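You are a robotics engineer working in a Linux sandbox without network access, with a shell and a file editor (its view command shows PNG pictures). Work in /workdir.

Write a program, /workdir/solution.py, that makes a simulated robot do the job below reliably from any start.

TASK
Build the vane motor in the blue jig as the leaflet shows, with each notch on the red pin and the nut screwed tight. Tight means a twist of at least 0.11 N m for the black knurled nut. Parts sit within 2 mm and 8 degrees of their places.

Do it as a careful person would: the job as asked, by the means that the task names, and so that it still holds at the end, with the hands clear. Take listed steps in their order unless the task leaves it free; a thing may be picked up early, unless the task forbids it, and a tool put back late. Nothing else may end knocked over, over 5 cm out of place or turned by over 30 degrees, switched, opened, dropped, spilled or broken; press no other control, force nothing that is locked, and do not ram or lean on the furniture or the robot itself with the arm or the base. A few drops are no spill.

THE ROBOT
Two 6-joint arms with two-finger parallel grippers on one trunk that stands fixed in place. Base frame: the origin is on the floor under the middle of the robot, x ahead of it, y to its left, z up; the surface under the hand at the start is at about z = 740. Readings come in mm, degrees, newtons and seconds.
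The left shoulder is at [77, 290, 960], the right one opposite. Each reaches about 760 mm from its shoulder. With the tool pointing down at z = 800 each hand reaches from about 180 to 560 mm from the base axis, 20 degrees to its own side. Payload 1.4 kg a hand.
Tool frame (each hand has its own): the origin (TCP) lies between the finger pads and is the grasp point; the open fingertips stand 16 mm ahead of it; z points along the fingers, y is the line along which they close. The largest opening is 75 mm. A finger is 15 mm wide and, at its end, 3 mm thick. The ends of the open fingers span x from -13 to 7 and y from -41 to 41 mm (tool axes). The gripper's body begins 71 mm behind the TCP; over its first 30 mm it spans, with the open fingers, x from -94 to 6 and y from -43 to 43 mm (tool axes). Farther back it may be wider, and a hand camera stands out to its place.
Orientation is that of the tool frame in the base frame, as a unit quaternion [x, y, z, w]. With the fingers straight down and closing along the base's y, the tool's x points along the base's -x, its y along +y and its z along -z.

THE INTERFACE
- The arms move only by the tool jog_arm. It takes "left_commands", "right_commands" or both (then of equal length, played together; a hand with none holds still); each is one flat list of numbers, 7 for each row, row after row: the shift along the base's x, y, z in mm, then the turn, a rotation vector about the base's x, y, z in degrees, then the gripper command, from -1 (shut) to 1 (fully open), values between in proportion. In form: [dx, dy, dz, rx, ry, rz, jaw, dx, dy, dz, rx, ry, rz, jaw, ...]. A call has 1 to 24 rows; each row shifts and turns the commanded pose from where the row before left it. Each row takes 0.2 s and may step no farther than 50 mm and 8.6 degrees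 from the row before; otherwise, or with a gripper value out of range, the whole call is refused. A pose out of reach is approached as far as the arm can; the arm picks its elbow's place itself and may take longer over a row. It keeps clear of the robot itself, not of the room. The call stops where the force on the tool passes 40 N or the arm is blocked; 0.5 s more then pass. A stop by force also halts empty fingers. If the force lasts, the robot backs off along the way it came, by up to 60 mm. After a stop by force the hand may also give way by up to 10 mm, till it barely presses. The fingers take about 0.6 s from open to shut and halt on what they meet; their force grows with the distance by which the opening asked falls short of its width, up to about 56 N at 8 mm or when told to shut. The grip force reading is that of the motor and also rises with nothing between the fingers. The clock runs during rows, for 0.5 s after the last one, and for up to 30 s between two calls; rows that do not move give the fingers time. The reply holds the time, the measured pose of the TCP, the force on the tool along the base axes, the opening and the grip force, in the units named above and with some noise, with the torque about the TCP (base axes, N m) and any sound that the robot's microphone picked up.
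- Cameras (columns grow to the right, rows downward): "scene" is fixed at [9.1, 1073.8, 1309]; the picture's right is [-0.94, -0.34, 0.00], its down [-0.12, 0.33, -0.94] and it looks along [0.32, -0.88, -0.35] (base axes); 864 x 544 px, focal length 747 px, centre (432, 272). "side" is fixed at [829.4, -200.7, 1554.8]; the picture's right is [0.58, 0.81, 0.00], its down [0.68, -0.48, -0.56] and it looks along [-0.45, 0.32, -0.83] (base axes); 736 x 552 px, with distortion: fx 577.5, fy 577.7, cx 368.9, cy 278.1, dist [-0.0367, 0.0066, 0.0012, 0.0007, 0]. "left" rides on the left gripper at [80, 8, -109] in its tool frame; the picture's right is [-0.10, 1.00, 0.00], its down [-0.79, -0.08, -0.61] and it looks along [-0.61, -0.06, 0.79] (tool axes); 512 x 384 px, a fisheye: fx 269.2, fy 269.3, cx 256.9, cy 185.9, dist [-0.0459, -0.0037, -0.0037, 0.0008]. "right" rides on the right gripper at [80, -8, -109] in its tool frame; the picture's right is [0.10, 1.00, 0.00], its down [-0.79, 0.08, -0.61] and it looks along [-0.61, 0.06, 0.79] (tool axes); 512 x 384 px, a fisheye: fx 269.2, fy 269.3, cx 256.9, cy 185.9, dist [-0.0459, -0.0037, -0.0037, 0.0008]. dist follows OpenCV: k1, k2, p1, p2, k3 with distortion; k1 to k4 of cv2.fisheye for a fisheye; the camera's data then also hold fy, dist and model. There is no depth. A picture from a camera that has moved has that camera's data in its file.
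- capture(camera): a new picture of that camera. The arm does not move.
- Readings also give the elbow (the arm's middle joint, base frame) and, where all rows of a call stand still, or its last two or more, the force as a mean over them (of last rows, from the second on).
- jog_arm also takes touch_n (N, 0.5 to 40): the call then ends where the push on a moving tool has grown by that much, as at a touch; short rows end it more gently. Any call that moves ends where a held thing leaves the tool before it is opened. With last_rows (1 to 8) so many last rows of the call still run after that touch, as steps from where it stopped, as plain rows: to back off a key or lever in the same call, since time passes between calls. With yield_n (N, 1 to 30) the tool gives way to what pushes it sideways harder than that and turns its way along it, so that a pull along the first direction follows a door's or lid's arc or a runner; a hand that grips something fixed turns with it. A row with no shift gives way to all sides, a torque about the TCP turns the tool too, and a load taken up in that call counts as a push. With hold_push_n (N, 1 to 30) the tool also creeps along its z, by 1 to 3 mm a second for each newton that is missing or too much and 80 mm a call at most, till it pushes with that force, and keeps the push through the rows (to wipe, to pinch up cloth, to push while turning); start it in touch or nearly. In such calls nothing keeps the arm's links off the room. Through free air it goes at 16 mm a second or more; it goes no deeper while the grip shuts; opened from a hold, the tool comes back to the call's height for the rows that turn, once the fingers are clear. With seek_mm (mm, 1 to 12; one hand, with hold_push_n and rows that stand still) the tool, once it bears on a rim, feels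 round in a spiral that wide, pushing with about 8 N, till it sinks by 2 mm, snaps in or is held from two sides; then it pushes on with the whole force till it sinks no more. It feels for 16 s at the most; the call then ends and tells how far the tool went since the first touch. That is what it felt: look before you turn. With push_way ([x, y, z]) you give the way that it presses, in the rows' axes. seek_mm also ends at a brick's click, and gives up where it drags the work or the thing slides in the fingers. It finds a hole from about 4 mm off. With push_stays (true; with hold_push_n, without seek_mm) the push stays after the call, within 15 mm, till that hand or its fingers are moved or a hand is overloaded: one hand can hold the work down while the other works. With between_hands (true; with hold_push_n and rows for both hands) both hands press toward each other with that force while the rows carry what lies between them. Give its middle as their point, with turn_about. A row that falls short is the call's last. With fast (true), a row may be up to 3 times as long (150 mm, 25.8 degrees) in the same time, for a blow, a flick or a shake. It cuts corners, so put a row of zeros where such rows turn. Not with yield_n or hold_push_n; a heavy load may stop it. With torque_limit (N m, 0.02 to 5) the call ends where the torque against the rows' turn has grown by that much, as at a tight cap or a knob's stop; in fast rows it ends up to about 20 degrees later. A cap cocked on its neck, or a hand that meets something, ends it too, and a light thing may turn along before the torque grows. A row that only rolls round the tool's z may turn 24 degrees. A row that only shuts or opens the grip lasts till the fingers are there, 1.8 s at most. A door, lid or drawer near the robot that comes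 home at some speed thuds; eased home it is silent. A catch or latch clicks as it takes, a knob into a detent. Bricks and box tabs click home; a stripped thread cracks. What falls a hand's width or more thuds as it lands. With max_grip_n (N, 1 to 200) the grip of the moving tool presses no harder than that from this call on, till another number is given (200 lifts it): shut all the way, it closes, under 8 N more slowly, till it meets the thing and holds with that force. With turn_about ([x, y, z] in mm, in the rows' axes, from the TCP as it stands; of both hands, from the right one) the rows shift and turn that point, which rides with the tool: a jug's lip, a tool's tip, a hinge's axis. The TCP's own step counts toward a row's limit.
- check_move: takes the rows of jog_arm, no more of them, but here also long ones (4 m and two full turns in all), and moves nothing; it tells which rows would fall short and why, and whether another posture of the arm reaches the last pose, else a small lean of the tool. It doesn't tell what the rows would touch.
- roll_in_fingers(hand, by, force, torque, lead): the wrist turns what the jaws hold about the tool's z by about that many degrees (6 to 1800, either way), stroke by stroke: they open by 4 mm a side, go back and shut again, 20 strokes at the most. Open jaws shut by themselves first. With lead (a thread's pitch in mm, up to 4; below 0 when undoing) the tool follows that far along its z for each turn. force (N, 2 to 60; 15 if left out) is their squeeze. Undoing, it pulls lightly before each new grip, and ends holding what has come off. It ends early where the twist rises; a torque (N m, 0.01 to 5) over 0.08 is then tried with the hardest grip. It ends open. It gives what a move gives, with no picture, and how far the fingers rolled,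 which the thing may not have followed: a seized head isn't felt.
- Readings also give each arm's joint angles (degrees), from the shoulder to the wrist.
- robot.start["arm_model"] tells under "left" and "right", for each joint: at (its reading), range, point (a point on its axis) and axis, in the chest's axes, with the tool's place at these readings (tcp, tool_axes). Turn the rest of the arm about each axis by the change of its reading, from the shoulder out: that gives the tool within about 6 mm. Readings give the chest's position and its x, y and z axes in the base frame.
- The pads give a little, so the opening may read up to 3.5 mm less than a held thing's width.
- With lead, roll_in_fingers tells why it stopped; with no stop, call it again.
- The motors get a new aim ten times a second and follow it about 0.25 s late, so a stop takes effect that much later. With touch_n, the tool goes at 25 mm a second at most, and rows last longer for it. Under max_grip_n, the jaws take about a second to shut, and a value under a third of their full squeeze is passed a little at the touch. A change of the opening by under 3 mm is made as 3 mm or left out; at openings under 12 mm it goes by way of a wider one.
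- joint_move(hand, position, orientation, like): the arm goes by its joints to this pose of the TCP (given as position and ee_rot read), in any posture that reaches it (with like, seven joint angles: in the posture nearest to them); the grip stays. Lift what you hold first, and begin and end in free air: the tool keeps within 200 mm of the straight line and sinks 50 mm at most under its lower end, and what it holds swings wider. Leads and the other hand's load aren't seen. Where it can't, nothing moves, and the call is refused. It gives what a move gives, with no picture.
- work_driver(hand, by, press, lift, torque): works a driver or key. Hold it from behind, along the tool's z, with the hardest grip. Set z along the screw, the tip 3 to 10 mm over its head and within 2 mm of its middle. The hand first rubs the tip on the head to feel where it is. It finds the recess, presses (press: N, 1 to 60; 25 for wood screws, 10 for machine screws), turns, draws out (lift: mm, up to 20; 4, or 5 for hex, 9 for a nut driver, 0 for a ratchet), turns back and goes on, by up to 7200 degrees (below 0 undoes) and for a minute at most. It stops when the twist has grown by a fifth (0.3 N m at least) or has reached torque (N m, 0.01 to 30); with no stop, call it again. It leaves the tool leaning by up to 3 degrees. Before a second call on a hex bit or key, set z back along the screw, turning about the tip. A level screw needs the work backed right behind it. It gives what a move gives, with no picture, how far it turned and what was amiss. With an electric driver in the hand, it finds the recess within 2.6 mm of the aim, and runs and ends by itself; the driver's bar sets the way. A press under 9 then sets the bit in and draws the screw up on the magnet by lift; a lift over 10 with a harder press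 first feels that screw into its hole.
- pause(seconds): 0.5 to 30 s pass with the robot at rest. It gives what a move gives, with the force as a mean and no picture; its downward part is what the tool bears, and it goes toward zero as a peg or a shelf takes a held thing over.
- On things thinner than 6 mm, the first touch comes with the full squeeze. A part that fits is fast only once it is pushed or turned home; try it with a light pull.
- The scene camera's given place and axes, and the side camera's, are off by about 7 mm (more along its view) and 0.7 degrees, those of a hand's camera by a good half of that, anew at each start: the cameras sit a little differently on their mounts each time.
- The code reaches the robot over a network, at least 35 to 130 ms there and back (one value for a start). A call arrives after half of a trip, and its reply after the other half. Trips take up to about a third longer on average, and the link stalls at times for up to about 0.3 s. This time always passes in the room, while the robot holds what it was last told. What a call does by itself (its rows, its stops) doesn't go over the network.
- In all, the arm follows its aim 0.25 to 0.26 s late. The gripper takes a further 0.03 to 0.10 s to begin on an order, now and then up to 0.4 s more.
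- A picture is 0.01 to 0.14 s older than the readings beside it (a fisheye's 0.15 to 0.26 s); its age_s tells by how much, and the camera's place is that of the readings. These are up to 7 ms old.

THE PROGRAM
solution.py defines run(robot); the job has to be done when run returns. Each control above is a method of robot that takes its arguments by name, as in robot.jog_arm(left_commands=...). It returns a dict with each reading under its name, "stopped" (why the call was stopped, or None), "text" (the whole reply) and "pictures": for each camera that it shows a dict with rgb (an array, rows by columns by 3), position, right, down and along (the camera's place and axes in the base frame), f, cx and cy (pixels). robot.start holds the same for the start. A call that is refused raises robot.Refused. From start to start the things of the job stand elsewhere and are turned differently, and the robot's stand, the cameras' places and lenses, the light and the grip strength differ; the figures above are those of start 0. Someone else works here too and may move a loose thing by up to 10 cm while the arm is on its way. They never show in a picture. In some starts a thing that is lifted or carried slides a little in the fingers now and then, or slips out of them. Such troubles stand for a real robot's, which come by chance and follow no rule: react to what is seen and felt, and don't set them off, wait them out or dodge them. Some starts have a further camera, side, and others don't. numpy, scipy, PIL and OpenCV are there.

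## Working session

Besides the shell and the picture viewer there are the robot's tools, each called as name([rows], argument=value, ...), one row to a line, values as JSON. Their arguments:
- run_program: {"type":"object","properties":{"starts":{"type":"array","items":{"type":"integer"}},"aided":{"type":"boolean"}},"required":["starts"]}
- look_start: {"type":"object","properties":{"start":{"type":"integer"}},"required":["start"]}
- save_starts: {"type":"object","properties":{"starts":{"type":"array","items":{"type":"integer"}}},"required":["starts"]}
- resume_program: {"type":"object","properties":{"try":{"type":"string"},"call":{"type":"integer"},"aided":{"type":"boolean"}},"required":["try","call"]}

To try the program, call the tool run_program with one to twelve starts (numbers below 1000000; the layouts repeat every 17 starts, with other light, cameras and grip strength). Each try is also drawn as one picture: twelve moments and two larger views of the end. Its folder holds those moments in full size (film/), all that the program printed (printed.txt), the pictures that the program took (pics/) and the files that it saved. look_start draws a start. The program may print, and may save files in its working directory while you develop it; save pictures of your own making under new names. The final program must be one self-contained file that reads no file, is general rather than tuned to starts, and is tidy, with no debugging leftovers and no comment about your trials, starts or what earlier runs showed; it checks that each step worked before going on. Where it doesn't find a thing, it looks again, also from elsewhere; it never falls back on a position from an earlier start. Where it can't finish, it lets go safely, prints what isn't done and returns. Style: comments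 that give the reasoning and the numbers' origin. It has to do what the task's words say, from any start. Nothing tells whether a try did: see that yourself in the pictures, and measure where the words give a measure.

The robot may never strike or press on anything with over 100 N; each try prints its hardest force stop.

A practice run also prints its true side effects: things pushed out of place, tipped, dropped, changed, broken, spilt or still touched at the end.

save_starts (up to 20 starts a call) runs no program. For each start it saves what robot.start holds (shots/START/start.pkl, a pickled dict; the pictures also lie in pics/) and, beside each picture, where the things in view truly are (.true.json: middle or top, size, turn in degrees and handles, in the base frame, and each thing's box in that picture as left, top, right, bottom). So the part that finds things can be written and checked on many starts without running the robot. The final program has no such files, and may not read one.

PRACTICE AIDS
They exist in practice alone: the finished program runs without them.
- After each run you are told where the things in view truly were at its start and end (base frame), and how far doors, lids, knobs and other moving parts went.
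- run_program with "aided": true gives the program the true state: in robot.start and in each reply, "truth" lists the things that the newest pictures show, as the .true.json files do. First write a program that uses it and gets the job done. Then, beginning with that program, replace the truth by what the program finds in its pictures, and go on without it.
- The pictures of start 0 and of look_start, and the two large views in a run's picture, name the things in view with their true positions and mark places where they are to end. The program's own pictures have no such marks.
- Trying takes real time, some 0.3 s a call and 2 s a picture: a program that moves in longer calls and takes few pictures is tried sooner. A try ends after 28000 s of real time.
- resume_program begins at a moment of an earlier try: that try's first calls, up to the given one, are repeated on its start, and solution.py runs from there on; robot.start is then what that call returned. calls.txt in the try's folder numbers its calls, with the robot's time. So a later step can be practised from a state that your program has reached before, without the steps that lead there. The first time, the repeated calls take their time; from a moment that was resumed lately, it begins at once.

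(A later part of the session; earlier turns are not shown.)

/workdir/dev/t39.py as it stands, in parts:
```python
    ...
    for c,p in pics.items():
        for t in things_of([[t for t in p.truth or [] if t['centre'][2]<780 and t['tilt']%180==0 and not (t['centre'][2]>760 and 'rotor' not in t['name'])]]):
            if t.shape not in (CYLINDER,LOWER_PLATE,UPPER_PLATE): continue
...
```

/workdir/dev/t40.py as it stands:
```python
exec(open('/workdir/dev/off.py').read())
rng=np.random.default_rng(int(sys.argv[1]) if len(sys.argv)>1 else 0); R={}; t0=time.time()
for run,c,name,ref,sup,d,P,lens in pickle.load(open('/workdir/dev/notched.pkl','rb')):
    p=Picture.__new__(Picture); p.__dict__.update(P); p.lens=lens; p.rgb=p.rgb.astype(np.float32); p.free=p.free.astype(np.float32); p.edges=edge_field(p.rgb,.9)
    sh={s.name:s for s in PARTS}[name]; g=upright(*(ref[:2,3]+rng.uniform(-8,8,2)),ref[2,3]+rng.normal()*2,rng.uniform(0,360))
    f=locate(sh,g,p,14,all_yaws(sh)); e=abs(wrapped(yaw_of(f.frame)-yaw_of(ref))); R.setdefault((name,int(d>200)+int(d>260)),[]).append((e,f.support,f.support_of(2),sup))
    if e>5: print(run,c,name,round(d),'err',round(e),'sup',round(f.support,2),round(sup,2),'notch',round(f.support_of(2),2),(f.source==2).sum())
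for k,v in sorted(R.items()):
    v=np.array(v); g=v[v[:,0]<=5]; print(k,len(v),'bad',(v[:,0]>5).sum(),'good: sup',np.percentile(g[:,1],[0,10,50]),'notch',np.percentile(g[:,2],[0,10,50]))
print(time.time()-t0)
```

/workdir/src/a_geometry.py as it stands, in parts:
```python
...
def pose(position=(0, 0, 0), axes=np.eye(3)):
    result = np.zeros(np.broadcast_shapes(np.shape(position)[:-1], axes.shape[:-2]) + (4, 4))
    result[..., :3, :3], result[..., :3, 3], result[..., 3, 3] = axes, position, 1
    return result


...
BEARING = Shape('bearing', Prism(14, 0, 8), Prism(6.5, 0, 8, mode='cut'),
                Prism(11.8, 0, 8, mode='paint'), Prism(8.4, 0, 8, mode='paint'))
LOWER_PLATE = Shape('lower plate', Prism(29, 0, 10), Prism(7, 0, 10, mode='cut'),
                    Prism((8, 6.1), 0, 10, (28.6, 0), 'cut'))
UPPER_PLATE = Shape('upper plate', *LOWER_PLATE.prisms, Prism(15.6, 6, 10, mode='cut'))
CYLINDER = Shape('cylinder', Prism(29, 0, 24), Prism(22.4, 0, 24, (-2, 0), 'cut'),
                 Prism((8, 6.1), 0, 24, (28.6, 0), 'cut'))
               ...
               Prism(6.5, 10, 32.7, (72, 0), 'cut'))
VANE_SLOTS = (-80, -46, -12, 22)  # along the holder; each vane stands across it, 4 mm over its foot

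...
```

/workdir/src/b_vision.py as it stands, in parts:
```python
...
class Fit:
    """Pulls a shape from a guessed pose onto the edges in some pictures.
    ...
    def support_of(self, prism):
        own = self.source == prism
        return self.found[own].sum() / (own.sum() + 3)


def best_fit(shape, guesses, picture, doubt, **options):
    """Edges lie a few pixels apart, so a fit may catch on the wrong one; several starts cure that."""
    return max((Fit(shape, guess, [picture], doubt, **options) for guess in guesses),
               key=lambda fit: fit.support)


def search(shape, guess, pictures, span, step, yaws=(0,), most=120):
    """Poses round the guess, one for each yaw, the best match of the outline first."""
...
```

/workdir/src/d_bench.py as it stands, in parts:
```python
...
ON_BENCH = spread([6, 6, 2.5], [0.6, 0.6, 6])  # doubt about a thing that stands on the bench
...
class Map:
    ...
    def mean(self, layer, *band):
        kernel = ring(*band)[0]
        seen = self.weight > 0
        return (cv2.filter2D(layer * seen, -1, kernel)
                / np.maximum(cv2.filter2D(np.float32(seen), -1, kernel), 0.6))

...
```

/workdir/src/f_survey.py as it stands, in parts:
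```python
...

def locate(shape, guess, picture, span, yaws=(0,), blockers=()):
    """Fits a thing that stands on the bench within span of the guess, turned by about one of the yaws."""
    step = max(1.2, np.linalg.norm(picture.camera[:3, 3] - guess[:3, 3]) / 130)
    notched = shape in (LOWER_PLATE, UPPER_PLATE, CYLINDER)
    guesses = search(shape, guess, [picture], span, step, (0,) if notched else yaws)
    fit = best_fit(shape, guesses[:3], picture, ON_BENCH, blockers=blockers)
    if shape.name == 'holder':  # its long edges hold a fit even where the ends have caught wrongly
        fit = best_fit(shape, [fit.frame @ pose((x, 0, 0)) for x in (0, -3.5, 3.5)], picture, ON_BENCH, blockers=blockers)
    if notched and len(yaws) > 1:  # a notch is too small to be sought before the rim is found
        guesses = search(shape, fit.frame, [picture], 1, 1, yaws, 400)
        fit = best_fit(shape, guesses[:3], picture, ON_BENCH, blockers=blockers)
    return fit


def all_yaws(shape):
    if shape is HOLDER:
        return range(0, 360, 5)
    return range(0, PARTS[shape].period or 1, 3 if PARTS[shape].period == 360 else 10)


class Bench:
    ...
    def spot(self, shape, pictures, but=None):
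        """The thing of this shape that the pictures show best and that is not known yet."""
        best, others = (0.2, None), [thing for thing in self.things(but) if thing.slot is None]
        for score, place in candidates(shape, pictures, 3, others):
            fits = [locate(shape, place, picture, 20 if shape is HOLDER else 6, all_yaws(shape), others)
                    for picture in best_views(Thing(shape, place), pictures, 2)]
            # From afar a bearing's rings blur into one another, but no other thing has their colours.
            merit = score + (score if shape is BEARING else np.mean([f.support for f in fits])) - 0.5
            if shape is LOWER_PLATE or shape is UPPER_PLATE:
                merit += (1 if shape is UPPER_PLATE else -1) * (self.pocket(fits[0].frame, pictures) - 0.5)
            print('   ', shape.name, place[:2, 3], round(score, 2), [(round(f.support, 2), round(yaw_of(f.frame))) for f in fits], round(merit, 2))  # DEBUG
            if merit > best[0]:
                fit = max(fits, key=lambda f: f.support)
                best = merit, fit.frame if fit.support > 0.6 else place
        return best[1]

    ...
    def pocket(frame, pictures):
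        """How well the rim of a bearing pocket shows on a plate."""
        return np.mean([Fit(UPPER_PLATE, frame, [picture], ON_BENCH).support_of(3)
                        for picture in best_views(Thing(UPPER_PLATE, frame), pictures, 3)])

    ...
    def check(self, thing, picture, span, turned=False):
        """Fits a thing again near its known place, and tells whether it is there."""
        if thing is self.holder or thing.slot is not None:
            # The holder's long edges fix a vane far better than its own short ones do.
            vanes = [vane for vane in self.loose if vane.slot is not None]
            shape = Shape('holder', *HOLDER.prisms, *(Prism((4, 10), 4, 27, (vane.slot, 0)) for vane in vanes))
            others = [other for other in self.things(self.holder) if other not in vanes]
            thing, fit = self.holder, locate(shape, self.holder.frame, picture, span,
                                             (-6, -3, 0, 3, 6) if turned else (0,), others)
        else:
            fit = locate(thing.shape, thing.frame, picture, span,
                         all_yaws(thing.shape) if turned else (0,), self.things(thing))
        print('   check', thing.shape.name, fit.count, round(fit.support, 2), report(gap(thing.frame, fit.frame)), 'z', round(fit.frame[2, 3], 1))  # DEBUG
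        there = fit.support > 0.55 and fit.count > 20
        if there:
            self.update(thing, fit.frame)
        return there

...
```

```bash
cd /workdir && sed -i "s/t\['tilt'\]%180==0/t.get('tilt',0)%180==0/" dev/t39.py && python3 dev/t39.py | tr '\n' ' ' && python3 dev/t40.py | tail -32
```

```text
025_start119 18 025_start122 17 025_start124 15 025_start129 17 026_start137 15 026_start138 16 026_start140 14 Traceback (most recent call last):
  File "/workdir/dev/t39.py", line 5, in <module>
    job=ck(run,34 if 0 else 50); log,notes,pics=pictures_of(run,job,8,230); n=0; per={}
  File "<string>", line 29, in ck
ValueError: max() iterable argument is empty
Traceback (most recent call last):
  File "/workdir/dev/t40.py", line 3, in <module>
    for run,c,name,ref,sup,d,P,lens in pickle.load(open('/workdir/dev/notched.pkl','rb')):
                                                   ~~~~^^^^^^^^^^^^^^^^^^^^^^^^^^^^^^^^^
FileNotFoundError: [Errno 2] No such file or directory: '/workdir/dev/notched.pkl'
```

```bash
cd /workdir && grep -B100 -m1 "^== " runs/026_start143/trace.txt | sed 's/np.float64//g' | grep "jig views\|bearing" | cut -c1-110; sed -i "s/34 if 0 else 50/70/" dev/t39.py && python3 dev/t39.py | tr '\n' ' ' && python3 dev/t40.py | tail -32
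```

```text
  jig views [8, 8]
    bearing [554.5 148. ] 0.77 [((0.94), 0), ((0.73), 0)] 1.04
    bearing [383.5  25. ] 0.35 [((0.42), 0), ((0.88), 0)] 0.2
    bearing [434.5  41.5] 0.22 [((0.33), 0), ((0.34), 0)] -0.07
    bearing [383.5  25. ] 0.35 [((0.42), 0), ((0.88), 0)] 0.2
    bearing [434.5  41.5] 0.22 [((0.33), 0), ((0.34), 0)] -0.07
    bearing [485.5  40. ] 0.19 [((0.25), 0), ((0.25), 0)] -0.13
  jig views [15, 14]
    bearing [554.5 148. ] 0.77 [((0.94), 0), ((0.94), 0)] 1.03
    bearing [383.5  25. ] 0.37 [((0.75), 0), ((0.9), 0)] 0.23
    bearing [433.  43.] 0.22 [((0.35), 0), ((0.31), 0)] -0.06
    bearing [383.5  25. ] 0.37 [((0.75), 0), ((0.9), 0)] 0.23
    bearing [433.  43.] 0.22 [((0.35), 0), ((0.31), 0)] -0.06
    bearing [485.5  40. ] 0.18 [((0.25), 0), ((0.29), 0)] -0.13
== bearing call 68 left (0, 1.0) cost 0.1 at [554. 150.] to [460. 100. 761.] yaws [90, 84]
025_start119 18 025_start122 17 025_start124 15 025_start129 17 026_start137 15 026_start138 16 026_start140 14 026_start143 18 026_start147 17 026_start149 18 025_start129 17 lower plate 286 err 164 sup 0.91 0.91 notch 0.57 4
025_start129 28 upper plate 311 err 8 sup 0.84 0.83 notch 0.2 2
026_start138 17 lower plate 302 err 92 sup 0.87 0.84 notch 0.0 1
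026_start138 30 lower plate 213 err 38 sup 0.87 0.88 notch 0.0 0
026_start138 212 upper plate 156 err 13 sup 0.61 0.62 notch 0.7 7
026_start140 9 upper plate 321 err 35 sup 0.92 0.93 notch 0.0 0
026_start140 15 cylinder 279 err 14 sup 0.95 0.95 notch 0.72 15
026_start140 17 lower plate 315 err 44 sup 0.86 0.89 notch 0.0 0
026_start140 28 lower plate 255 err 71 sup 0.92 0.92 notch 0.0 0
026_start140 37 upper plate 235 err 29 sup 0.93 0.93 notch 0.0 0
026_start140 39 upper plate 149 err 28 sup 0.91 0.9 notch 0.0 0
026_start140 41 lower plate 150 err 29 sup 0.91 0.9 notch 0.0 0
026_start140 41 upper plate 139 err 11 sup 0.9 0.89 notch 0.0 0
026_start143 34 cylinder 329 err 122 sup 0.73 0.9 notch 0.23 10
026_start147 15 cylinder 227 err 12 sup 0.92 0.9 notch 0.65 17
026_start147 17 cylinder 273 err 171 sup 0.34 0.93 notch 0.18 14
026_start147 75 cylinder 198 err 149 sup 0.54 0.95 notch 0.15 10
026_start149 17 cylinder 282 err 158 sup 0.57 0.96 notch 0.62 5
026_start149 58 lower plate 180 err 25 sup 0.89 0.9 notch 0.0 0
026_start149 66 upper plate 294 err 88 sup 0.77 0.76 notch 0.0 0
026_start149 93 upper plate 220 err 119 sup 0.62 0.62 notch 0.33 6
026_start149 115 cylinder 166 err 98 sup 0.57 0.88 notch 0.0 0
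('cylinder', 0) 13 bad 2 good: sup [0.86 0.9  0.93] notch [0.44 0.5  0.62]
('cylinder', 1) 17 bad 1 good: sup [0.92 0.95 0.97] notch [0.25 0.29 0.54]
('cylinder', 2) 20 bad 5 good: sup [0.88 0.9  0.96] notch [0.   0.1  0.25]
('lower plate', 0) 20 bad 3 good: sup [0.81 0.84 0.88] notch [0.5  0.6  0.67]
('lower plate', 1) 18 bad 2 good: sup [0.84 0.85 0.91] notch [0.25 0.34 0.54]
('lower plate', 2) 20 bad 3 good: sup [0.87 0.88 0.94] notch [0.   0.   0.25]
('upper plate', 0) 18 bad 4 good: sup [0.64 0.78 0.87] notch [0.4  0.62 0.7 ]
('upper plate', 1) 19 bad 2 good: sup [0.66 0.83 0.9 ] notch [0.25 0.25 0.5 ]
('upper plate', 2) 20 bad 6 good: sup [0.72 0.78 0.89] notch [0.  0.  0.4]
20.837635278701782
```

```bash
cd /workdir && cat > dev/ed.py <<'E'
def sub(path, old, new):
    path='/workdir/src/'+[f for f in __import__('os').listdir('/workdir/src') if f.startswith(path)][0]
    s=open(path).read()
    assert s.count(old)==1, (path, old[:70], s.count(old))
    open(path,'w').write(s.replace(old,new))
def between(path, first, last, new):
    """replaces from `first` up to (not including) `last`"""
    path='/workdir/src/'+[f for f in __import__('os').listdir('/workdir/src') if f.startswith(path)][0]
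    s=open(path).read(); assert s.count(first)==1,(first,s.count(first)); a=s.index(first); b=s.index(last,a+1) if last else len(s)
    open(path,'w').write(s[:a]+new+s[b:])
E
python3 - <<'E'
exec(open('/workdir/dev/ed.py').read())
between('f','def locate(','def all_yaws','''def locate(shape, guess, picture, span, yaws=(0,), blockers=()):
    """Fits a thing that stands on the bench within span of the guess, turned by about one of the yaws."""
    step = max(1.2, np.linalg.norm(picture.camera[:3, 3] - guess[:3, 3]) / 130)
    # A notch is too small to be sought before the rim is found; the cylinder's bore is off-centre, though.
    guesses = search(shape, guess, [picture], span, step, yaws[::15] if shape in NOTCHED else yaws)
    fit = best_fit(shape, guesses[:3], picture, ON_BENCH, blockers=blockers)
    if shape.name == 'holder':  # its long edges hold a fit even where the ends have caught wrongly
        fit = best_fit(shape, [fit.frame @ pose((x, 0, 0)) for x in (0, -3.5, 3.5)], picture, ON_BENCH, blockers=blockers)
    if shape in NOTCHED and len(yaws) > 1:
        fits = [Fit(shape, guess, [picture], ON_BENCH, blockers=blockers)
                for guess in search(shape, fit.frame, [picture], 2, 1, yaws, 400)[:5]]
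        fit = max(fits, key=lambda fit: fit.support + 0.2 * fit.support_of(NOTCH))
    return fit


''')
sub('a','VANE_SLOTS = (','NOTCHED, NOTCH, POCKET = (LOWER_PLATE, UPPER_PLATE, CYLINDER), 2, 3  # and the numbers of those prisms\nVANE_SLOTS = (')
sub('f','support_of(3)','support_of(POCKET)')
sub('f','''            merit = score + (score if shape is BEARING else np.mean([f.support for f in fits])) - 0.5
''','''            supports = [fit.support for fit in fits]
            merit = score + (max(score, *supports) if shape is BEARING else np.mean(supports)) - 0.5
''')
sub('f','''        there = fit.support > 0.55 and fit.count > 20
''','''        there = fit.support > 0.55 and fit.count > 20
        if turned and thing.shape in NOTCHED:
            there &= fit.support > 0.65 and fit.support_of(NOTCH) > 0.2
''')
E
python3 dev/t40.py | tail -22 | grep -v "notch 0.0 0"; grep -h "^    rotor\|^    nut\|^    cyl" runs/026_start137/trace.txt | sed 's/np.float64//g' | awk 'NR>9' | head -12 | cut -c1-90; for s in runs/01[56]* runs/02[56]*; do grep -B100 -m1 "^== " $s/trace.txt 2>/dev/null || cat $s/trace.txt; done | grep "^    [a-z]" | python3 -c "
import sys,re,collections
D=collections.defaultdict(list)
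for l in sys.stdin:
    m=re.match(r'\s+([a-z ]+) \[',l); D[m[1]].append(float(l.split()[-1]))
for k,v in D.items(): v=sorted(v); print(k,[x for x in v if .15<x<.75])"
```

```text
026_start143 34 cylinder 329 err 122 sup 0.73 0.9 notch 0.23 10
026_start147 11 lower plate 266 err 7 sup 0.88 0.86 notch 0.25 1
026_start147 13 lower plate 231 err 8 sup 0.91 0.91 notch 0.5 5
026_start147 15 upper plate 292 err 7 sup 0.84 0.84 notch 0.2 2
026_start147 30 lower plate 306 err 10 sup 0.94 0.94 notch 0.25 1
026_start147 130 upper plate 260 err 9 sup 0.88 0.89 notch 0.4 2
026_start149 11 lower plate 272 err 8 sup 0.89 0.88 notch 0.5 3
026_start149 56 upper plate 282 err 29 sup 0.74 0.72 notch 0.4 2
026_start149 91 upper plate 256 err 12 sup 0.66 0.66 notch 0.4 2
026_start149 93 upper plate 220 err 124 sup 0.62 0.62 notch 0.56 6
('cylinder', 0) 13 bad 0 good: sup [0.86 0.88 0.93] notch [0.56 0.56 0.62]
('cylinder', 1) 17 bad 2 good: sup [0.92 0.94 0.97] notch [0.25 0.31 0.57]
('cylinder', 2) 20 bad 2 good: sup [0.87 0.89 0.96] notch [0.2  0.25 0.5 ]
('lower plate', 0) 20 bad 1 good: sup [0.81 0.84 0.88] notch [0.5  0.58 0.67]
('lower plate', 1) 18 bad 3 good: sup [0.84 0.85 0.89] notch [0.25 0.4  0.57]
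('lower plate', 2) 20 bad 8 good: sup [0.87 0.88 0.94] notch [0.   0.03 0.4 ]
('upper plate', 0) 18 bad 4 good: sup [0.63 0.78 0.87] notch [0.5  0.62 0.7 ]
('upper plate', 1) 19 bad 4 good: sup [0.84 0.84 0.91] notch [0.25 0.31 0.5 ]
('upper plate', 2) 20 bad 7 good: sup [0.77 0.8  0.86] notch [0.   0.25 0.5 ]
38.83019757270813
    rotor [629.5  43. ] 0.33 [((0.44), 45), ((0.39), 21)] 0.24
    rotor [497.5   1. ] 0.32 [((0.44), 39), ((0.29), 15)] 0.19
    rotor [535.  -84.5] 0.31 [((0.42), 16), ((0.31), 45)] 0.17
    rotor [428.5 127. ] 0.57 [((0.42), 0), ((0.33), 19)] 0.45
    rotor [464.5 155.5] 0.36 [((0.29), 37), ((0.37), 42)] 0.18
    rotor [727.  137.5] 0.32 [((0.33), 74), ((0.13), 50)] 0.05
    rotor [373.  122.5] 0.31 [((0.19), 10), ((0.5), 20)] 0.15
    rotor [524.5  16. ] 0.3 [((0.38), -3), ((0.46), 48)] 0.22
    rotor [475.  299.5] 0.29 [((0.41), 40), ((0.39), 0)] 0.19
    rotor [386.5  65.5] 0.47 [((0.43), 29), ((0.17), 9)] 0.26
    rotor [466.    2.5] 0.37 [((0.3), 42), ((0.33), -5)] 0.19
    rotor [629.5 208. ] 0.36 [((0.44), 81), ((0.0), 0)] 0.08
holder [0.21, 0.22, 0.24, 0.24, 0.24, 0.25, 0.25, 0.25, 0.26, 0.27, 0.27, 0.29, 0.3, 0.3, 0.32, 0.33, 0.33, 0.34, 0.35, 0.37, 0.38, 0.38, 0.39, 0.39, 0.39, 0.4, 0.4, 0.4, 0.41, 0.43, 0.43, 0.45, 0.47, 0.47, 0.48, 0.48, 0.5, 0.52, 0.55, 0.56, 0.57, 0.57, 0.58, 0.6, 0.6, 0.63, 0.65, 0.66, 0.66, 0.67, 0.69, 0.72, 0.72, 0.73, 0.74]
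lower plate [0.17, 0.18, 0.19, 0.19, 0.2, 0.21, 0.21, 0.22, 0.22, 0.23, 0.24, 0.25, 0.26, 0.36, 0.37, 0.4, 0.4, 0.41, 0.43, 0.46, 0.61, 0.61, 0.64, 0.71, 0.73]
upper plate [0.22, 0.32, 0.39]
bearing [0.2, 0.2, 0.23, 0.23, 0.25, 0.25, 0.33, 0.33, 0.36, 0.36, 0.4, 0.4, 0.51, 0.51, 0.57, 0.57, 0.61, 0.61, 0.69, 0.69]
cylinder [0.16, 0.16, 0.16, 0.18, 0.18, 0.19, 0.19, 0.19, 0.22, 0.23, 0.23, 0.24, 0.24, 0.27, 0.28, 0.3, 0.3, 0.34, 0.36, 0.68]
rotor [0.16, 0.16, 0.18, 0.2, 0.2, 0.2, 0.21, 0.23, 0.23, 0.23, 0.24, 0.25, 0.25, 0.27, 0.28, 0.32, 0.37, 0.38, 0.4, 0.45, 0.45]
nut [0.16, 0.16, 0.16, 0.17, 0.18, 0.18, 0.18, 0.2, 0.2, 0.21, 0.21, 0.22, 0.22, 0.22, 0.22, 0.23, 0.24, 0.24, 0.25, 0.28, 0.28, 0.3, 0.31, 0.34, 0.36, 0.36, 0.38, 0.39, 0.44, 0.52, 0.7, 0.7, 0.73]
```

```bash
cd /workdir && ls && wc -l src/*.py && cat src/a_geometry.py
```

```text
build.py
crops.py
dev
lay.py
mont.py
old
pics
runs
shots
solution.py
src
src_bak6
src_bak7
src_bak8
start0
  316 src/a_geometry.py
  183 src/b_vision.py
  301 src/c_arm.py
  179 src/d_bench.py
  125 src/e_plan.py
  251 src/f_survey.py
  488 src/g_job.py
 1843 total
"""Builds the vane motor in the blue jig, part by part, as the leaflet shows.

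The arms are soft and their readings are degrees off, while the parts fit
within half a millimetre. So every thing is located by fitting the edges of its
model to the hand cameras' pictures, each arm is calibrated on the fixed jig,
and the last tenths of a millimetre are left to light contact.

Lengths are in mm. Poses are 4 x 4 matrices. Angles are in radians, except for
yaws, leans and the constants, which are in degrees.
"""
import itertools

import cv2
import numpy as np
from scipy.spatial.transform import Rotation

TABLE = 740.0  # height of the bench top, as the task gives it
UP = np.array([0.0, 0.0, 1.0])


class Trouble(Exception):
    """A step did not work; the text says what was seen or felt."""


class Lost(Trouble):
    """The thing is neither in the fingers nor where it was."""


# ---------------------------------------------------------------- poses
# Most of these also take whole arrays of poses, so that many grips can be judged at once.

CROSS = np.cross(np.eye(3)[:, None], np.eye(3))


def skew(vector):
    return np.einsum('ijk,...j->...ik', CROSS, vector)


def rotation(vector):
    turn, angle = skew(vector), np.linalg.norm(vector, axis=-1)[..., None, None] / np.pi
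    return np.eye(3) + np.sinc(angle) * turn + np.sinc(angle / 2) ** 2 / 2 * turn @ turn


def rotation_vector(matrix):
    sine = np.einsum('ijk,...kj->...i', CROSS, matrix) / 2
    angle = np.arctan2(np.linalg.norm(sine, axis=-1), (np.einsum('...ii', matrix) - 1) / 2)
    return sine / np.sinc(angle / np.pi)[..., None]


def squared(axes):
    """The rotation whose columns are nearest to three rounded axes."""
    left, _, right = np.linalg.svd(np.transpose(axes))
    return left @ right


def pose(position=(0, 0, 0), axes=np.eye(3)):
    result = np.zeros(np.broadcast_shapes(np.shape(position)[:-1], axes.shape[:-2]) + (4, 4))
    result[..., :3, :3], result[..., :3, 3], result[..., 3, 3] = axes, position, 1
    return result


def upright(x, y, z, yaw=0.0):
    return pose((x, y, z), rotation(UP * np.radians(yaw)))


def inverse(frame):
    return np.linalg.inv(frame)


def carry(frame, points):
    return np.asarray(points) @ frame[:3, :3].T + frame[:3, 3]


def moved(frame, twist):
    """The frame shifted by twist[:3] and turned about its origin by twist[3:]."""
    return pose(frame[..., :3, 3] + twist[..., :3], rotation(twist[..., 3:]) @ frame[..., :3, :3])


def raised(frame, height):
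    return pose(UP * height) @ frame


def gap(start, end):
    """The twist that moves one frame onto another."""
    turn = end[..., :3, :3] @ start[..., :3, :3].swapaxes(-1, -2)
    return np.concatenate([end[..., :3, 3] - start[..., :3, 3], rotation_vector(turn)], -1)


def lever(offset):
    """Turns a twist about one point into the twist about a point that lies at this offset."""
    result = np.eye(6)
    result[:3, 3:] = -skew(offset)
    return result


def yaw_of(frame):
    return np.degrees(np.arctan2(frame[..., 1, 0] - frame[..., 0, 1], frame[..., 0, 0] + frame[..., 1, 1]))


def tilt_of(frame):
    return np.degrees(np.arccos(np.clip(frame[2, 2], -1, 1)))


def wrapped(degrees, period=360):
    return (degrees + period / 2) % period - period / 2


def ramp(value, low, high):
    """0 at low and beyond, 1 at high and beyond."""
    return np.clip((value - low) / (high - low), 0, 1)


def apart(first, second):
    """Level distance between two frames."""
    return np.linalg.norm(first[:2, 3] - second[:2, 3])


def tool_axes(yaw, lean):
    """Fingers down with their wide side toward yaw, the tips swung forward by lean."""
    return rotation(UP * np.radians(yaw)) @ rotation([0, np.pi - np.radians(lean), 0])


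def heading(tool):
    """The yaw that tool_axes was given."""
    return yaw_of(tool * [-1, 1, -1, 1])


def spread(shift, turn):
    """Six standard deviations of a pose, from millimetres and degrees."""
    return np.r_[np.ones(3) * shift, np.ones(3) * np.radians(turn)]


# ---------------------------------------------------------------- models of the things

SPACING = 1.6  # between samples on an edge: 3 pixels at the fingertips


class Prism:
    """An upright column, round (size is a radius) or square-cornered (two sides)."""

    def __init__(self, size, foot, top, at=(0, 0), mode='add'):
        self.round = np.isscalar(size)
        self.half = size if self.round else np.array(size) / 2
        self.foot, self.top, self.at, self.mode = foot, top, np.array(at, float), mode

    def holds(self, points):
        x, y, z = points[:, 0] - self.at[0], points[:, 1] - self.at[1], points[:, 2]
        if self.round:
            within = x * x + y * y < self.half ** 2
        else:
            within = (np.abs(x) < self.half[0]) & (np.abs(y) < self.half[1])
        return within & (z > self.foot) & (z < self.top)

    def levels(self):
        """Heights at which upright edges are sampled; too short ones are left out."""
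        count = int((self.top - self.foot) / SPACING)
        return np.linspace(self.foot, self.top, count + 2)[1:-1] if count > 2 else []

    def edges(self):
        """Rows of a point and the normals of the two faces that meet in it."""
        if self.round:
            angles = np.linspace(0, 2 * np.pi, int(2 * np.pi * self.half / SPACING) + 4, False)
            rim = [(self.half * n, n) for n in np.c_[np.cos(angles), np.sin(angles)]]
        else:
            rim = [(self.half * (side * n + along * n[::-1]), side * n)
                   for n in np.eye(2) for side in (1, -1)
                   for along in np.linspace(-1, 1, int(2 * self.half @ n[::-1] / SPACING) + 3)[1:-1]]
        rows = [[*(xy + self.at), z, *n, 0, *UP] for z in (self.foot, self.top) for xy, n in rim]
        if not self.round:
            rows += [[*(self.half * [x, y] + self.at), z, 1, 0, 0, 0, 1, 0]
                     for x in (1, -1) for y in (1, -1) for z in self.levels()]
        return np.array(rows)


class Shape:
    """A thing made of prisms, with its foot at z = 0 and any notch toward +x."""

    def __init__(self, name, *prisms):
        self.name, self.prisms = name, prisms
        rows = [prism.edges() for prism in prisms]
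        source = np.repeat(np.arange(len(rows)), [len(row) for row in rows])
        points, first, second = np.split(np.concatenate(rows), 3, axis=1)
        self.low, self.high = points.min(0) - 0.1, points.max(0) + 0.1
        # A real edge has matter in one or three of the four quarters round it.
        quarters = sum(self.holds(points + 0.05 * (a * first + b * second)).astype(int)
                       for a in (1, -1) for b in (1, -1))
        painted = np.array([p.mode == 'paint' for p in prisms])[source] & (quarters == 2)
        real = (quarters % 2 == 1) | (painted & ~self.holds(points + 0.05 * UP))
        real &= (points[:, 2] > 0) | (name != 'holder')  # its white foot is lost in its own shadow
        self.points, self.tangents = points[real], np.cross(second, first)[real]
        self.source = source[real]
        self.radius = np.linalg.norm(self.points[:, :2], axis=1).max()
        # The outline is what shows from straight above, and so from most sides.
        self.outline = (self.tangents[:, 2] == 0) & (self.points[:, 2] > 1)
        for way in ([0.1, 0, 1], [-0.1, 0, 1], [0, 0.1, 1], [0, -0.1, 1]):
            self.outline &= ~self.hides(self.points, 1e4 * np.array(way))

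    def holds(self, points):
        result = ((points > self.low) & (points < self.high)).all(-1)
        near, solid = points[result], np.zeros(result.sum(), bool)
        for prism in self.prisms:
            if prism.mode != 'paint':
                solid[prism.holds(near)] = prism.mode == 'add'
        result[result] = solid
        return result

    def covers(self, points, margin=0.0):
        """Which points lie under or over the shape, or within the margin of that."""
        xy, result = points[..., :2], False
        for prism in self.prisms:
            if prism.mode == 'add' and prism.round:
                result |= np.linalg.norm(xy - prism.at, axis=-1) < prism.half + margin
            elif prism.mode == 'add':
                result |= (np.abs(xy - prism.at) < prism.half + margin).all(-1)
        return result

    def hides(self, points, eye):
        """Which points (in this shape's frame) it hides from the eye."""
        rays = eye - points
        rays /= np.linalg.norm(rays, axis=1)[:, None]
        steps = np.r_[0.3, 1, np.arange(2, 110, 1.7)]
        return self.holds(points[:, None] + rays[:, None] * steps[:, None]).any(1)

    def seen_from(self, eye):
        """Points, tangents and prism numbers of the edges and silhouettes in view."""
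        rows = [np.c_[self.points, self.tangents, self.source]]
        for number, prism in enumerate(self.prisms):
            if prism.round and prism.mode == 'add':
                way = eye[:2] - prism.at
                opening = np.arccos(min(1, prism.half / np.linalg.norm(way)))
                for angle in np.arctan2(way[1], way[0]) + np.array([opening, -opening]):
                    xy = prism.at + prism.half * np.array([np.cos(angle), np.sin(angle)])
                    rows += [[[*xy, z, *UP, number]] for z in prism.levels()]
        rows = np.concatenate(rows)
        rows = rows[~self.hides(rows[:, :3], eye)]
        return rows[:, :3], rows[:, 3:6], rows[:, 6]


# The sizes were measured by fitting these models to pictures from many sides.
RED_PIN = (27.74, 0)
JIG = Shape(
    'jig', Prism((89, 89), 0, 5.7), Prism((133, 23), 0, 4.7),
    Prism(4.15, 4.7, 7.4, (57, 0)), Prism(4.15, 4.7, 7.4, (-57, 0)), Prism(39.7, 5.7, 23.7),
    Prism(15.6, 19.5, 23.7, mode='cut'), Prism((9.5, 9.5), 8, 19.5, mode='cut'),
    Prism(2.3, 23.7, 64, RED_PIN),
    Prism(2.42, 23.7, 64, (-24.26, 20.55)), Prism(2.42, 23.7, 64, (-24.26, -20.55)))
BEARING = Shape('bearing', Prism(14, 0, 8), Prism(6.5, 0, 8, mode='cut'),
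                Prism(11.8, 0, 8, mode='paint'), Prism(8.4, 0, 8, mode='paint'))
LOWER_PLATE = Shape('lower plate', Prism(29, 0, 10), Prism(7, 0, 10, mode='cut'),
                    Prism((8, 6.1), 0, 10, (28.6, 0), 'cut'))
UPPER_PLATE = Shape('upper plate', *LOWER_PLATE.prisms, Prism(15.6, 6, 10, mode='cut'))
CYLINDER = Shape('cylinder', Prism(29, 0, 24), Prism(22.4, 0, 24, (-2, 0), 'cut'),
                 Prism((8, 6.1), 0, 24, (28.6, 0), 'cut'))
ROTOR = Shape(
    'rotor', Prism(19.7, 26.2, 49.5),
    *(Prism((14, 4.8), 26.2, 49.5, (x, 0), 'cut') for x in (16.2, -16.2)),
    *(Prism((4.8, 14), 26.2, 49.5, (0, y), 'cut') for y in (16.2, -16.2)),
    Prism(5.9, 49.5, 62.5), Prism(3.8, 62.5, 76), Prism(5.9, 12, 26.2), Prism((8, 8), 0, 12))
VANE = Shape('vane', Prism((10, 4), 0, 23))
NUT = Shape('nut', Prism(13.4, 5.5, 16), Prism(11.1, 0, 5.5), Prism(3.7, 0, 16, mode='cut'))
HOLDER = Shape('holder', Prism((192, 48), 0, 10.7), Prism((48, 48), 0, 32.7, (72, 0)),
               Prism(6.5, 10, 32.7, (72, 0), 'cut'))
NOTCHED, NOTCH, POCKET = (LOWER_PLATE, UPPER_PLATE, CYLINDER), 2, 3  # and the numbers of those prisms
VANE_SLOTS = (-80, -46, -12, 22)  # along the holder; each vane stands across it, 4 mm over its foot


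class Thing:
    """A shape and where it is believed to be; for a vane in the holder, also its slot."""

    def __init__(self, shape, frame, slot=None):
        self.shape, self.frame, self.slot = shape, frame, slot
        self.balked = []  # the headings of grips that have failed on it


TIPS = np.array([[7, 0, 16], [-6, 0, 16]])  # the ends of the fingertips' edge, in the tool frame


class Fingers:
    """The gripper at one opening, in the tool frame, as measured in its own pictures."""

    DEPTHS = [-16, 0, 8, 12, 20, 35, 52]                 # behind the TCP
    THICK = [2.8, 5.6, 6.9, 7.7, 11.05, 17.2, 24.5]
    BACK = [-6, -21, -29, -33, -41, -60, -96]            # the wide side's edge
    FRONT = 7                                            # the flat side, toward the camera

    def __init__(self, opening):
        self.half = opening / 2

    def corners(self, side):
        return np.array([[x, side * (self.half + y), -depth]
                         for depth, thick, back in zip(self.DEPTHS, self.THICK, self.BACK)
                         for x, y in ((self.FRONT, 0), (self.FRONT, thick), (back, 0))])

    def clearance(self, points):
        """About how far the nearest of the points is from fingers, body and camera."""
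        x, y, depth = points[..., 0], np.abs(points[..., 1]) - self.half, -points[..., 2]
        finger = np.max([x - self.FRONT, 0.7 * (np.interp(depth, self.DEPTHS, self.BACK) - x),
                         -y, y - np.interp(depth, self.DEPTHS, self.THICK), -16 - depth], axis=0)
        body = np.max([50 - depth, x - 10, -98 - x, y + self.half - 65], axis=0)
        camera = (np.abs((points - [87, 0, -118]) @ rotation([0, -0.66, 0])) - [24, 26, 14]).max(-1)
        return np.min([finger, body, camera], axis=(0, -1))

    def seen_from(self, eye):
        """The silhouettes: the flat side's outer edge, the inner face's far edge, the tip."""
        rows = []
        for side in (1, -1):
            outer = np.arange(-14.5, 42, 1.5)
            outer = np.c_[0 * outer + self.FRONT,
                          side * (self.half + np.interp(outer, self.DEPTHS, self.THICK)), -outer]
            inner = np.linspace([-12, side * (self.half + 0.7), 11], [-40, side * (self.half + 0.7), -30], 25)
            tip = np.linspace([7, side * (self.half + 1.2), 16], [7, side * (self.half + 1.8), 16], 8)
            rows += [np.c_[line, np.gradient(line, axis=0)] for line in (outer, inner, tip)]
        rows = np.concatenate(rows)
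        return rows[:, :3], rows[:, 3:] / np.linalg.norm(rows[:, 3:], axis=1)[:, None], 0 * rows[:, 0]
```

```bash
cd /workdir && cat src/b_vision.py
```

```text
# ---------------------------------------------------------------- pictures

def sample(image, pixels, kind=cv2.INTER_LINEAR):
    """The image at a two-dimensional array of pixel positions; zero outside it."""
    return cv2.remap(image, pixels.astype(np.float32), None, kind)


def edge_field(image, blur):
    """Per pixel the cosine and sine of twice the gradient's angle, faded where it is weak."""
    smooth = cv2.GaussianBlur(image, (0, 0), blur)
    dx, dy = (cv2.Sobel(smooth, cv2.CV_32F, *order, scale=1 / 8) for order in ((1, 0), (0, 1)))
    xx, yy, xy = (dx * dx).sum(2), (dy * dy).sum(2), (dx * dy).sum(2)
    return np.dstack([xx - yy, 2 * xy]) / (xx + yy + 12)[..., None]


class Picture:
    """One picture of a hand camera. Its place follows the arm's newest calibration."""

    def __init__(self, arm, data):
        self.arm, self.lens = arm, data
        self.rgb = data['rgb'].astype(np.float32)
        self.joints = arm.joints
        self.fingers = Fingers(arm.opening)
        self.edges = edge_field(self.rgb, 0.9)
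        self.free = self.free_part()
        self.locate()

    def locate(self):
        self.tool = self.arm.truly(self.joints)
        self.camera = self.tool @ self.arm.eye()

    def free_part(self):
        """1 where neither the gripper (all rows from 268 on) nor the lens's rim shows."""
        rows, columns = np.indices(self.rgb.shape[:2])
        hidden = (rows > 268) | (np.hypot(columns - self.lens['cx'], rows - self.lens['cy']) > 262)
        hidden = hidden.astype(np.uint8)
        for side in (1, -1):
            corners = self.through_lens(carry(inverse(self.arm.eye()), self.fingers.corners(side)))
            for k in range(0, len(corners) - 3, 3):
                cv2.fillConvexPoly(hidden, cv2.convexHull(np.int32(corners[k:k + 6].round())), 1)
        hidden[[0, -1]] = hidden[:, [0, -1]] = 1
        return 1 - cv2.dilate(hidden, np.ones((5, 5))).astype(np.float32)

    def through_lens(self, points):
        radius = np.hypot(points[..., 0], points[..., 1]) + 1e-9
        angle = np.minimum(np.arctan2(radius, points[..., 2]), 1.4)
        scale = angle * np.polyval([*self.lens['dist'][::-1], 1], angle * angle) / radius
        return np.stack([self.lens['f'] * scale * points[..., 0] + self.lens['cx'],
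                         self.lens['fy'] * scale * points[..., 1] + self.lens['cy']], -1)

    def project(self, points):
        return self.through_lens(carry(inverse(self.camera), points))

    def shows(self, points):
        return sample(self.free, self.project(points)[None])[0] > 0.9

    def colours(self, points):
        return sample(self.rgb, self.project(points)[None])[0]

    def red(self, points):
        """Which points show the vanes' red: 1.7 to 2.4 times their green, where bronze has 1.2."""
        colours = self.colours(points)
        return (colours[:, 0] > 1.45 * colours[:, 1]) & self.shows(points)

    def in_view(self, points, blockers):
        """Which points none of the blockers hides."""
        free = np.ones(len(points), bool)
        for thing in blockers:
            if free.any():
                local = inverse(thing.frame)
                free[free] = ~thing.shape.hides(carry(local, points[free]), carry(local, self.camera[:3, 3]))
        return free

    def across(self, points, tangents):
        """Pixels of edge points, the edges' normals there, and the pixels per mm along them."""
        pixels = self.project(points)
        along = (self.project(points + 0.01 * tangents) - pixels) / 0.01
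        length = np.linalg.norm(along, axis=1) + 1e-9
        return pixels, along[:, ::-1] * [1, -1] / length[:, None], length

    def nearest_edges(self, pixels, normals, reach):
        """How far along each normal the likeliest edge lies, and how strong it is."""
        steps = np.arange(-reach - 1, reach + 1.01, 0.5)
        line = pixels[:, None] + normals[:, None] * steps[:, None]
        profile = sum(sample(self.rgb, line + k * normals[:, None, ::-1] * [1, -1], cv2.INTER_CUBIC)
                      for k in (-1, 0, 1)) / 3
        change = (profile[:, 3:] - profile[:, :-3]) / 1.5
        slope = np.linalg.norm(change, axis=2)
        before, peak, after = slope[:, :-2], slope[:, 1:-1], slope[:, 2:]
        strength = np.where((peak > before) & (peak >= after) & (peak > 3.5), peak, 0)
        offset = steps[1:-4] + 0.75 + np.clip(
            0.25 * (before - after) / np.minimum(before - 2 * peak + after, -1e-6), -0.5, 0.5)
        # The lens spreads the brighter side over the darker one by up to a quarter pixel.
        offset += 0.17 * np.sign(change.sum(2))[:, 1:-1] * np.minimum(strength / 40, 1.5)
        merit = strength / (strength + 10) * np.exp(-0.5 * (offset / (0.6 * reach)) ** 2)
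        best = np.arange(len(pixels)), merit.argmax(1)
        return offset[best], strength[best]


def usable_edges(shape, frame, picture, blockers):
    """The shape's edge samples that nothing hides and no neighbouring edge blurs."""
    points, tangents, source = shape.seen_from(carry(inverse(frame), picture.camera[:3, 3]))
    world = carry(frame, points)
    good = picture.shows(world) | isinstance(shape, Fingers)
    good[good] = picture.in_view(world[good], blockers)
    pixels, normals, length = picture.across(world[good], tangents[good] @ frame[:3, :3].T)
    aside = np.abs(normals @ pixels.T - (normals * pixels).sum(1)[:, None])
    close = np.linalg.norm(pixels[:, None] - pixels, axis=2) ** 2 - aside ** 2 < 1.6 ** 2
    blurred = (close & (aside > 0.7) & (aside < 2.8)).any(1)
    # From afar that leaves too little of a bearing, but its rings blur alike on all sides.
    good[good] = ~(blurred & (blurred.sum() < 0.6 * len(blurred))) & (length > 0.3)
    return points[good], tangents[good], source[good]


class Fit:
    """Pulls a shape from a guessed pose onto the edges in some pictures.

    doubt holds the guess's six standard deviations along the given axes. The
    results are frame, information (of the pictures alone, for one pixel of
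    noise), count of samples, and support, the share of them that found an edge.
    """

    def __init__(self, shape, guess, pictures, doubt, axes=np.eye(3), blockers=(), reach=4):
        turn = np.kron(np.eye(2), axes)
        prior = turn @ np.diag(1 / doubt ** 2) @ turn.T
        self.frame = guess
        for number, pixels in enumerate((reach, reach, 3, 2, 2)):
            if number % 2 == 0:
                edges = [usable_edges(shape, self.frame, p, blockers) for p in pictures]
            rows = [self.measure(p, *e, pixels) for p, e in zip(pictures, edges) if len(e[0])]
            rows = np.concatenate(rows) if rows else np.zeros((0, 9))
            slopes, offset, strength, self.source = rows[:, :6], *rows[:, 6:].T
            twist = np.zeros(6)
            for width in (0.5 * pixels, 0.3 * pixels, 0.2 * pixels):
                weight = strength / (strength + 15) / (1 + ((offset - slopes @ twist) / width) ** 2)
                self.information = slopes.T * weight @ slopes
                twist = np.linalg.solve(self.information + prior,
                                        slopes.T @ (weight * offset) + prior @ gap(self.frame, guess))
            self.frame = moved(self.frame, twist)
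        self.found = (strength > 0) & (np.abs(offset - slopes @ twist) < 0.8)
        self.count = len(rows)
        self.support = self.found.sum() / (self.count + 5)

    def measure(self, picture, points, tangents, source, reach):
        world = carry(self.frame, points)
        pixels, normals, _ = picture.across(world, tangents @ self.frame[:3, :3].T)
        slopes = np.stack([((picture.project(world + 0.01 * way) - pixels) * normals).sum(1) / 0.01
                           for way in np.eye(3)], 1)
        return np.column_stack([slopes, np.cross(world - self.frame[:3, 3], slopes),
                                *picture.nearest_edges(pixels, normals, reach), source])

    def support_of(self, prism):
        own = self.source == prism
        return self.found[own].sum() / (own.sum() + 3)


def best_fit(shape, guesses, picture, doubt, **options):
    """Edges lie a few pixels apart, so a fit may catch on the wrong one; several starts cure that."""
    return max((Fit(shape, guess, [picture], doubt, **options) for guess in guesses),
               key=lambda fit: fit.support)


def search(shape, guess, pictures, span, step, yaws=(0,), most=120):
    """Poses round the guess, one for each yaw, the best match of the outline first."""
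    line = np.linspace(-span, span, 2 * int(span / step) + 1)
    shifts = np.stack(np.meshgrid(line, line, [0]), -1).reshape(-1, 3)
    chosen = np.flatnonzero(shape.outline)[::shape.outline.sum() // most + 1]
    results = []
    for yaw in yaws:
        frame = guess @ upright(0, 0, 0, yaw)
        points = carry(frame, shape.points[chosen])
        match, count = 0, len(chosen) / 4  # a glimpse of a few samples is not a match
        for picture in pictures:
            x, y = picture.across(points, shape.tangents[chosen] @ frame[:3, :3].T)[1].T
            pixels = picture.project(points + shifts[:, None])
            free = sample(picture.free, pixels)
            agreement = (sample(picture.edges, pixels) * np.c_[x * x - y * y, 2 * x * y]).sum(2)
            match, count = match + (agreement * free).sum(1), count + free.sum(1)
        score = match / count
        results.append((score.max(), pose(shifts[score.argmax()]) @ frame))
    return [frame for _, frame in sorted(results, key=lambda result: -result[0])]
```

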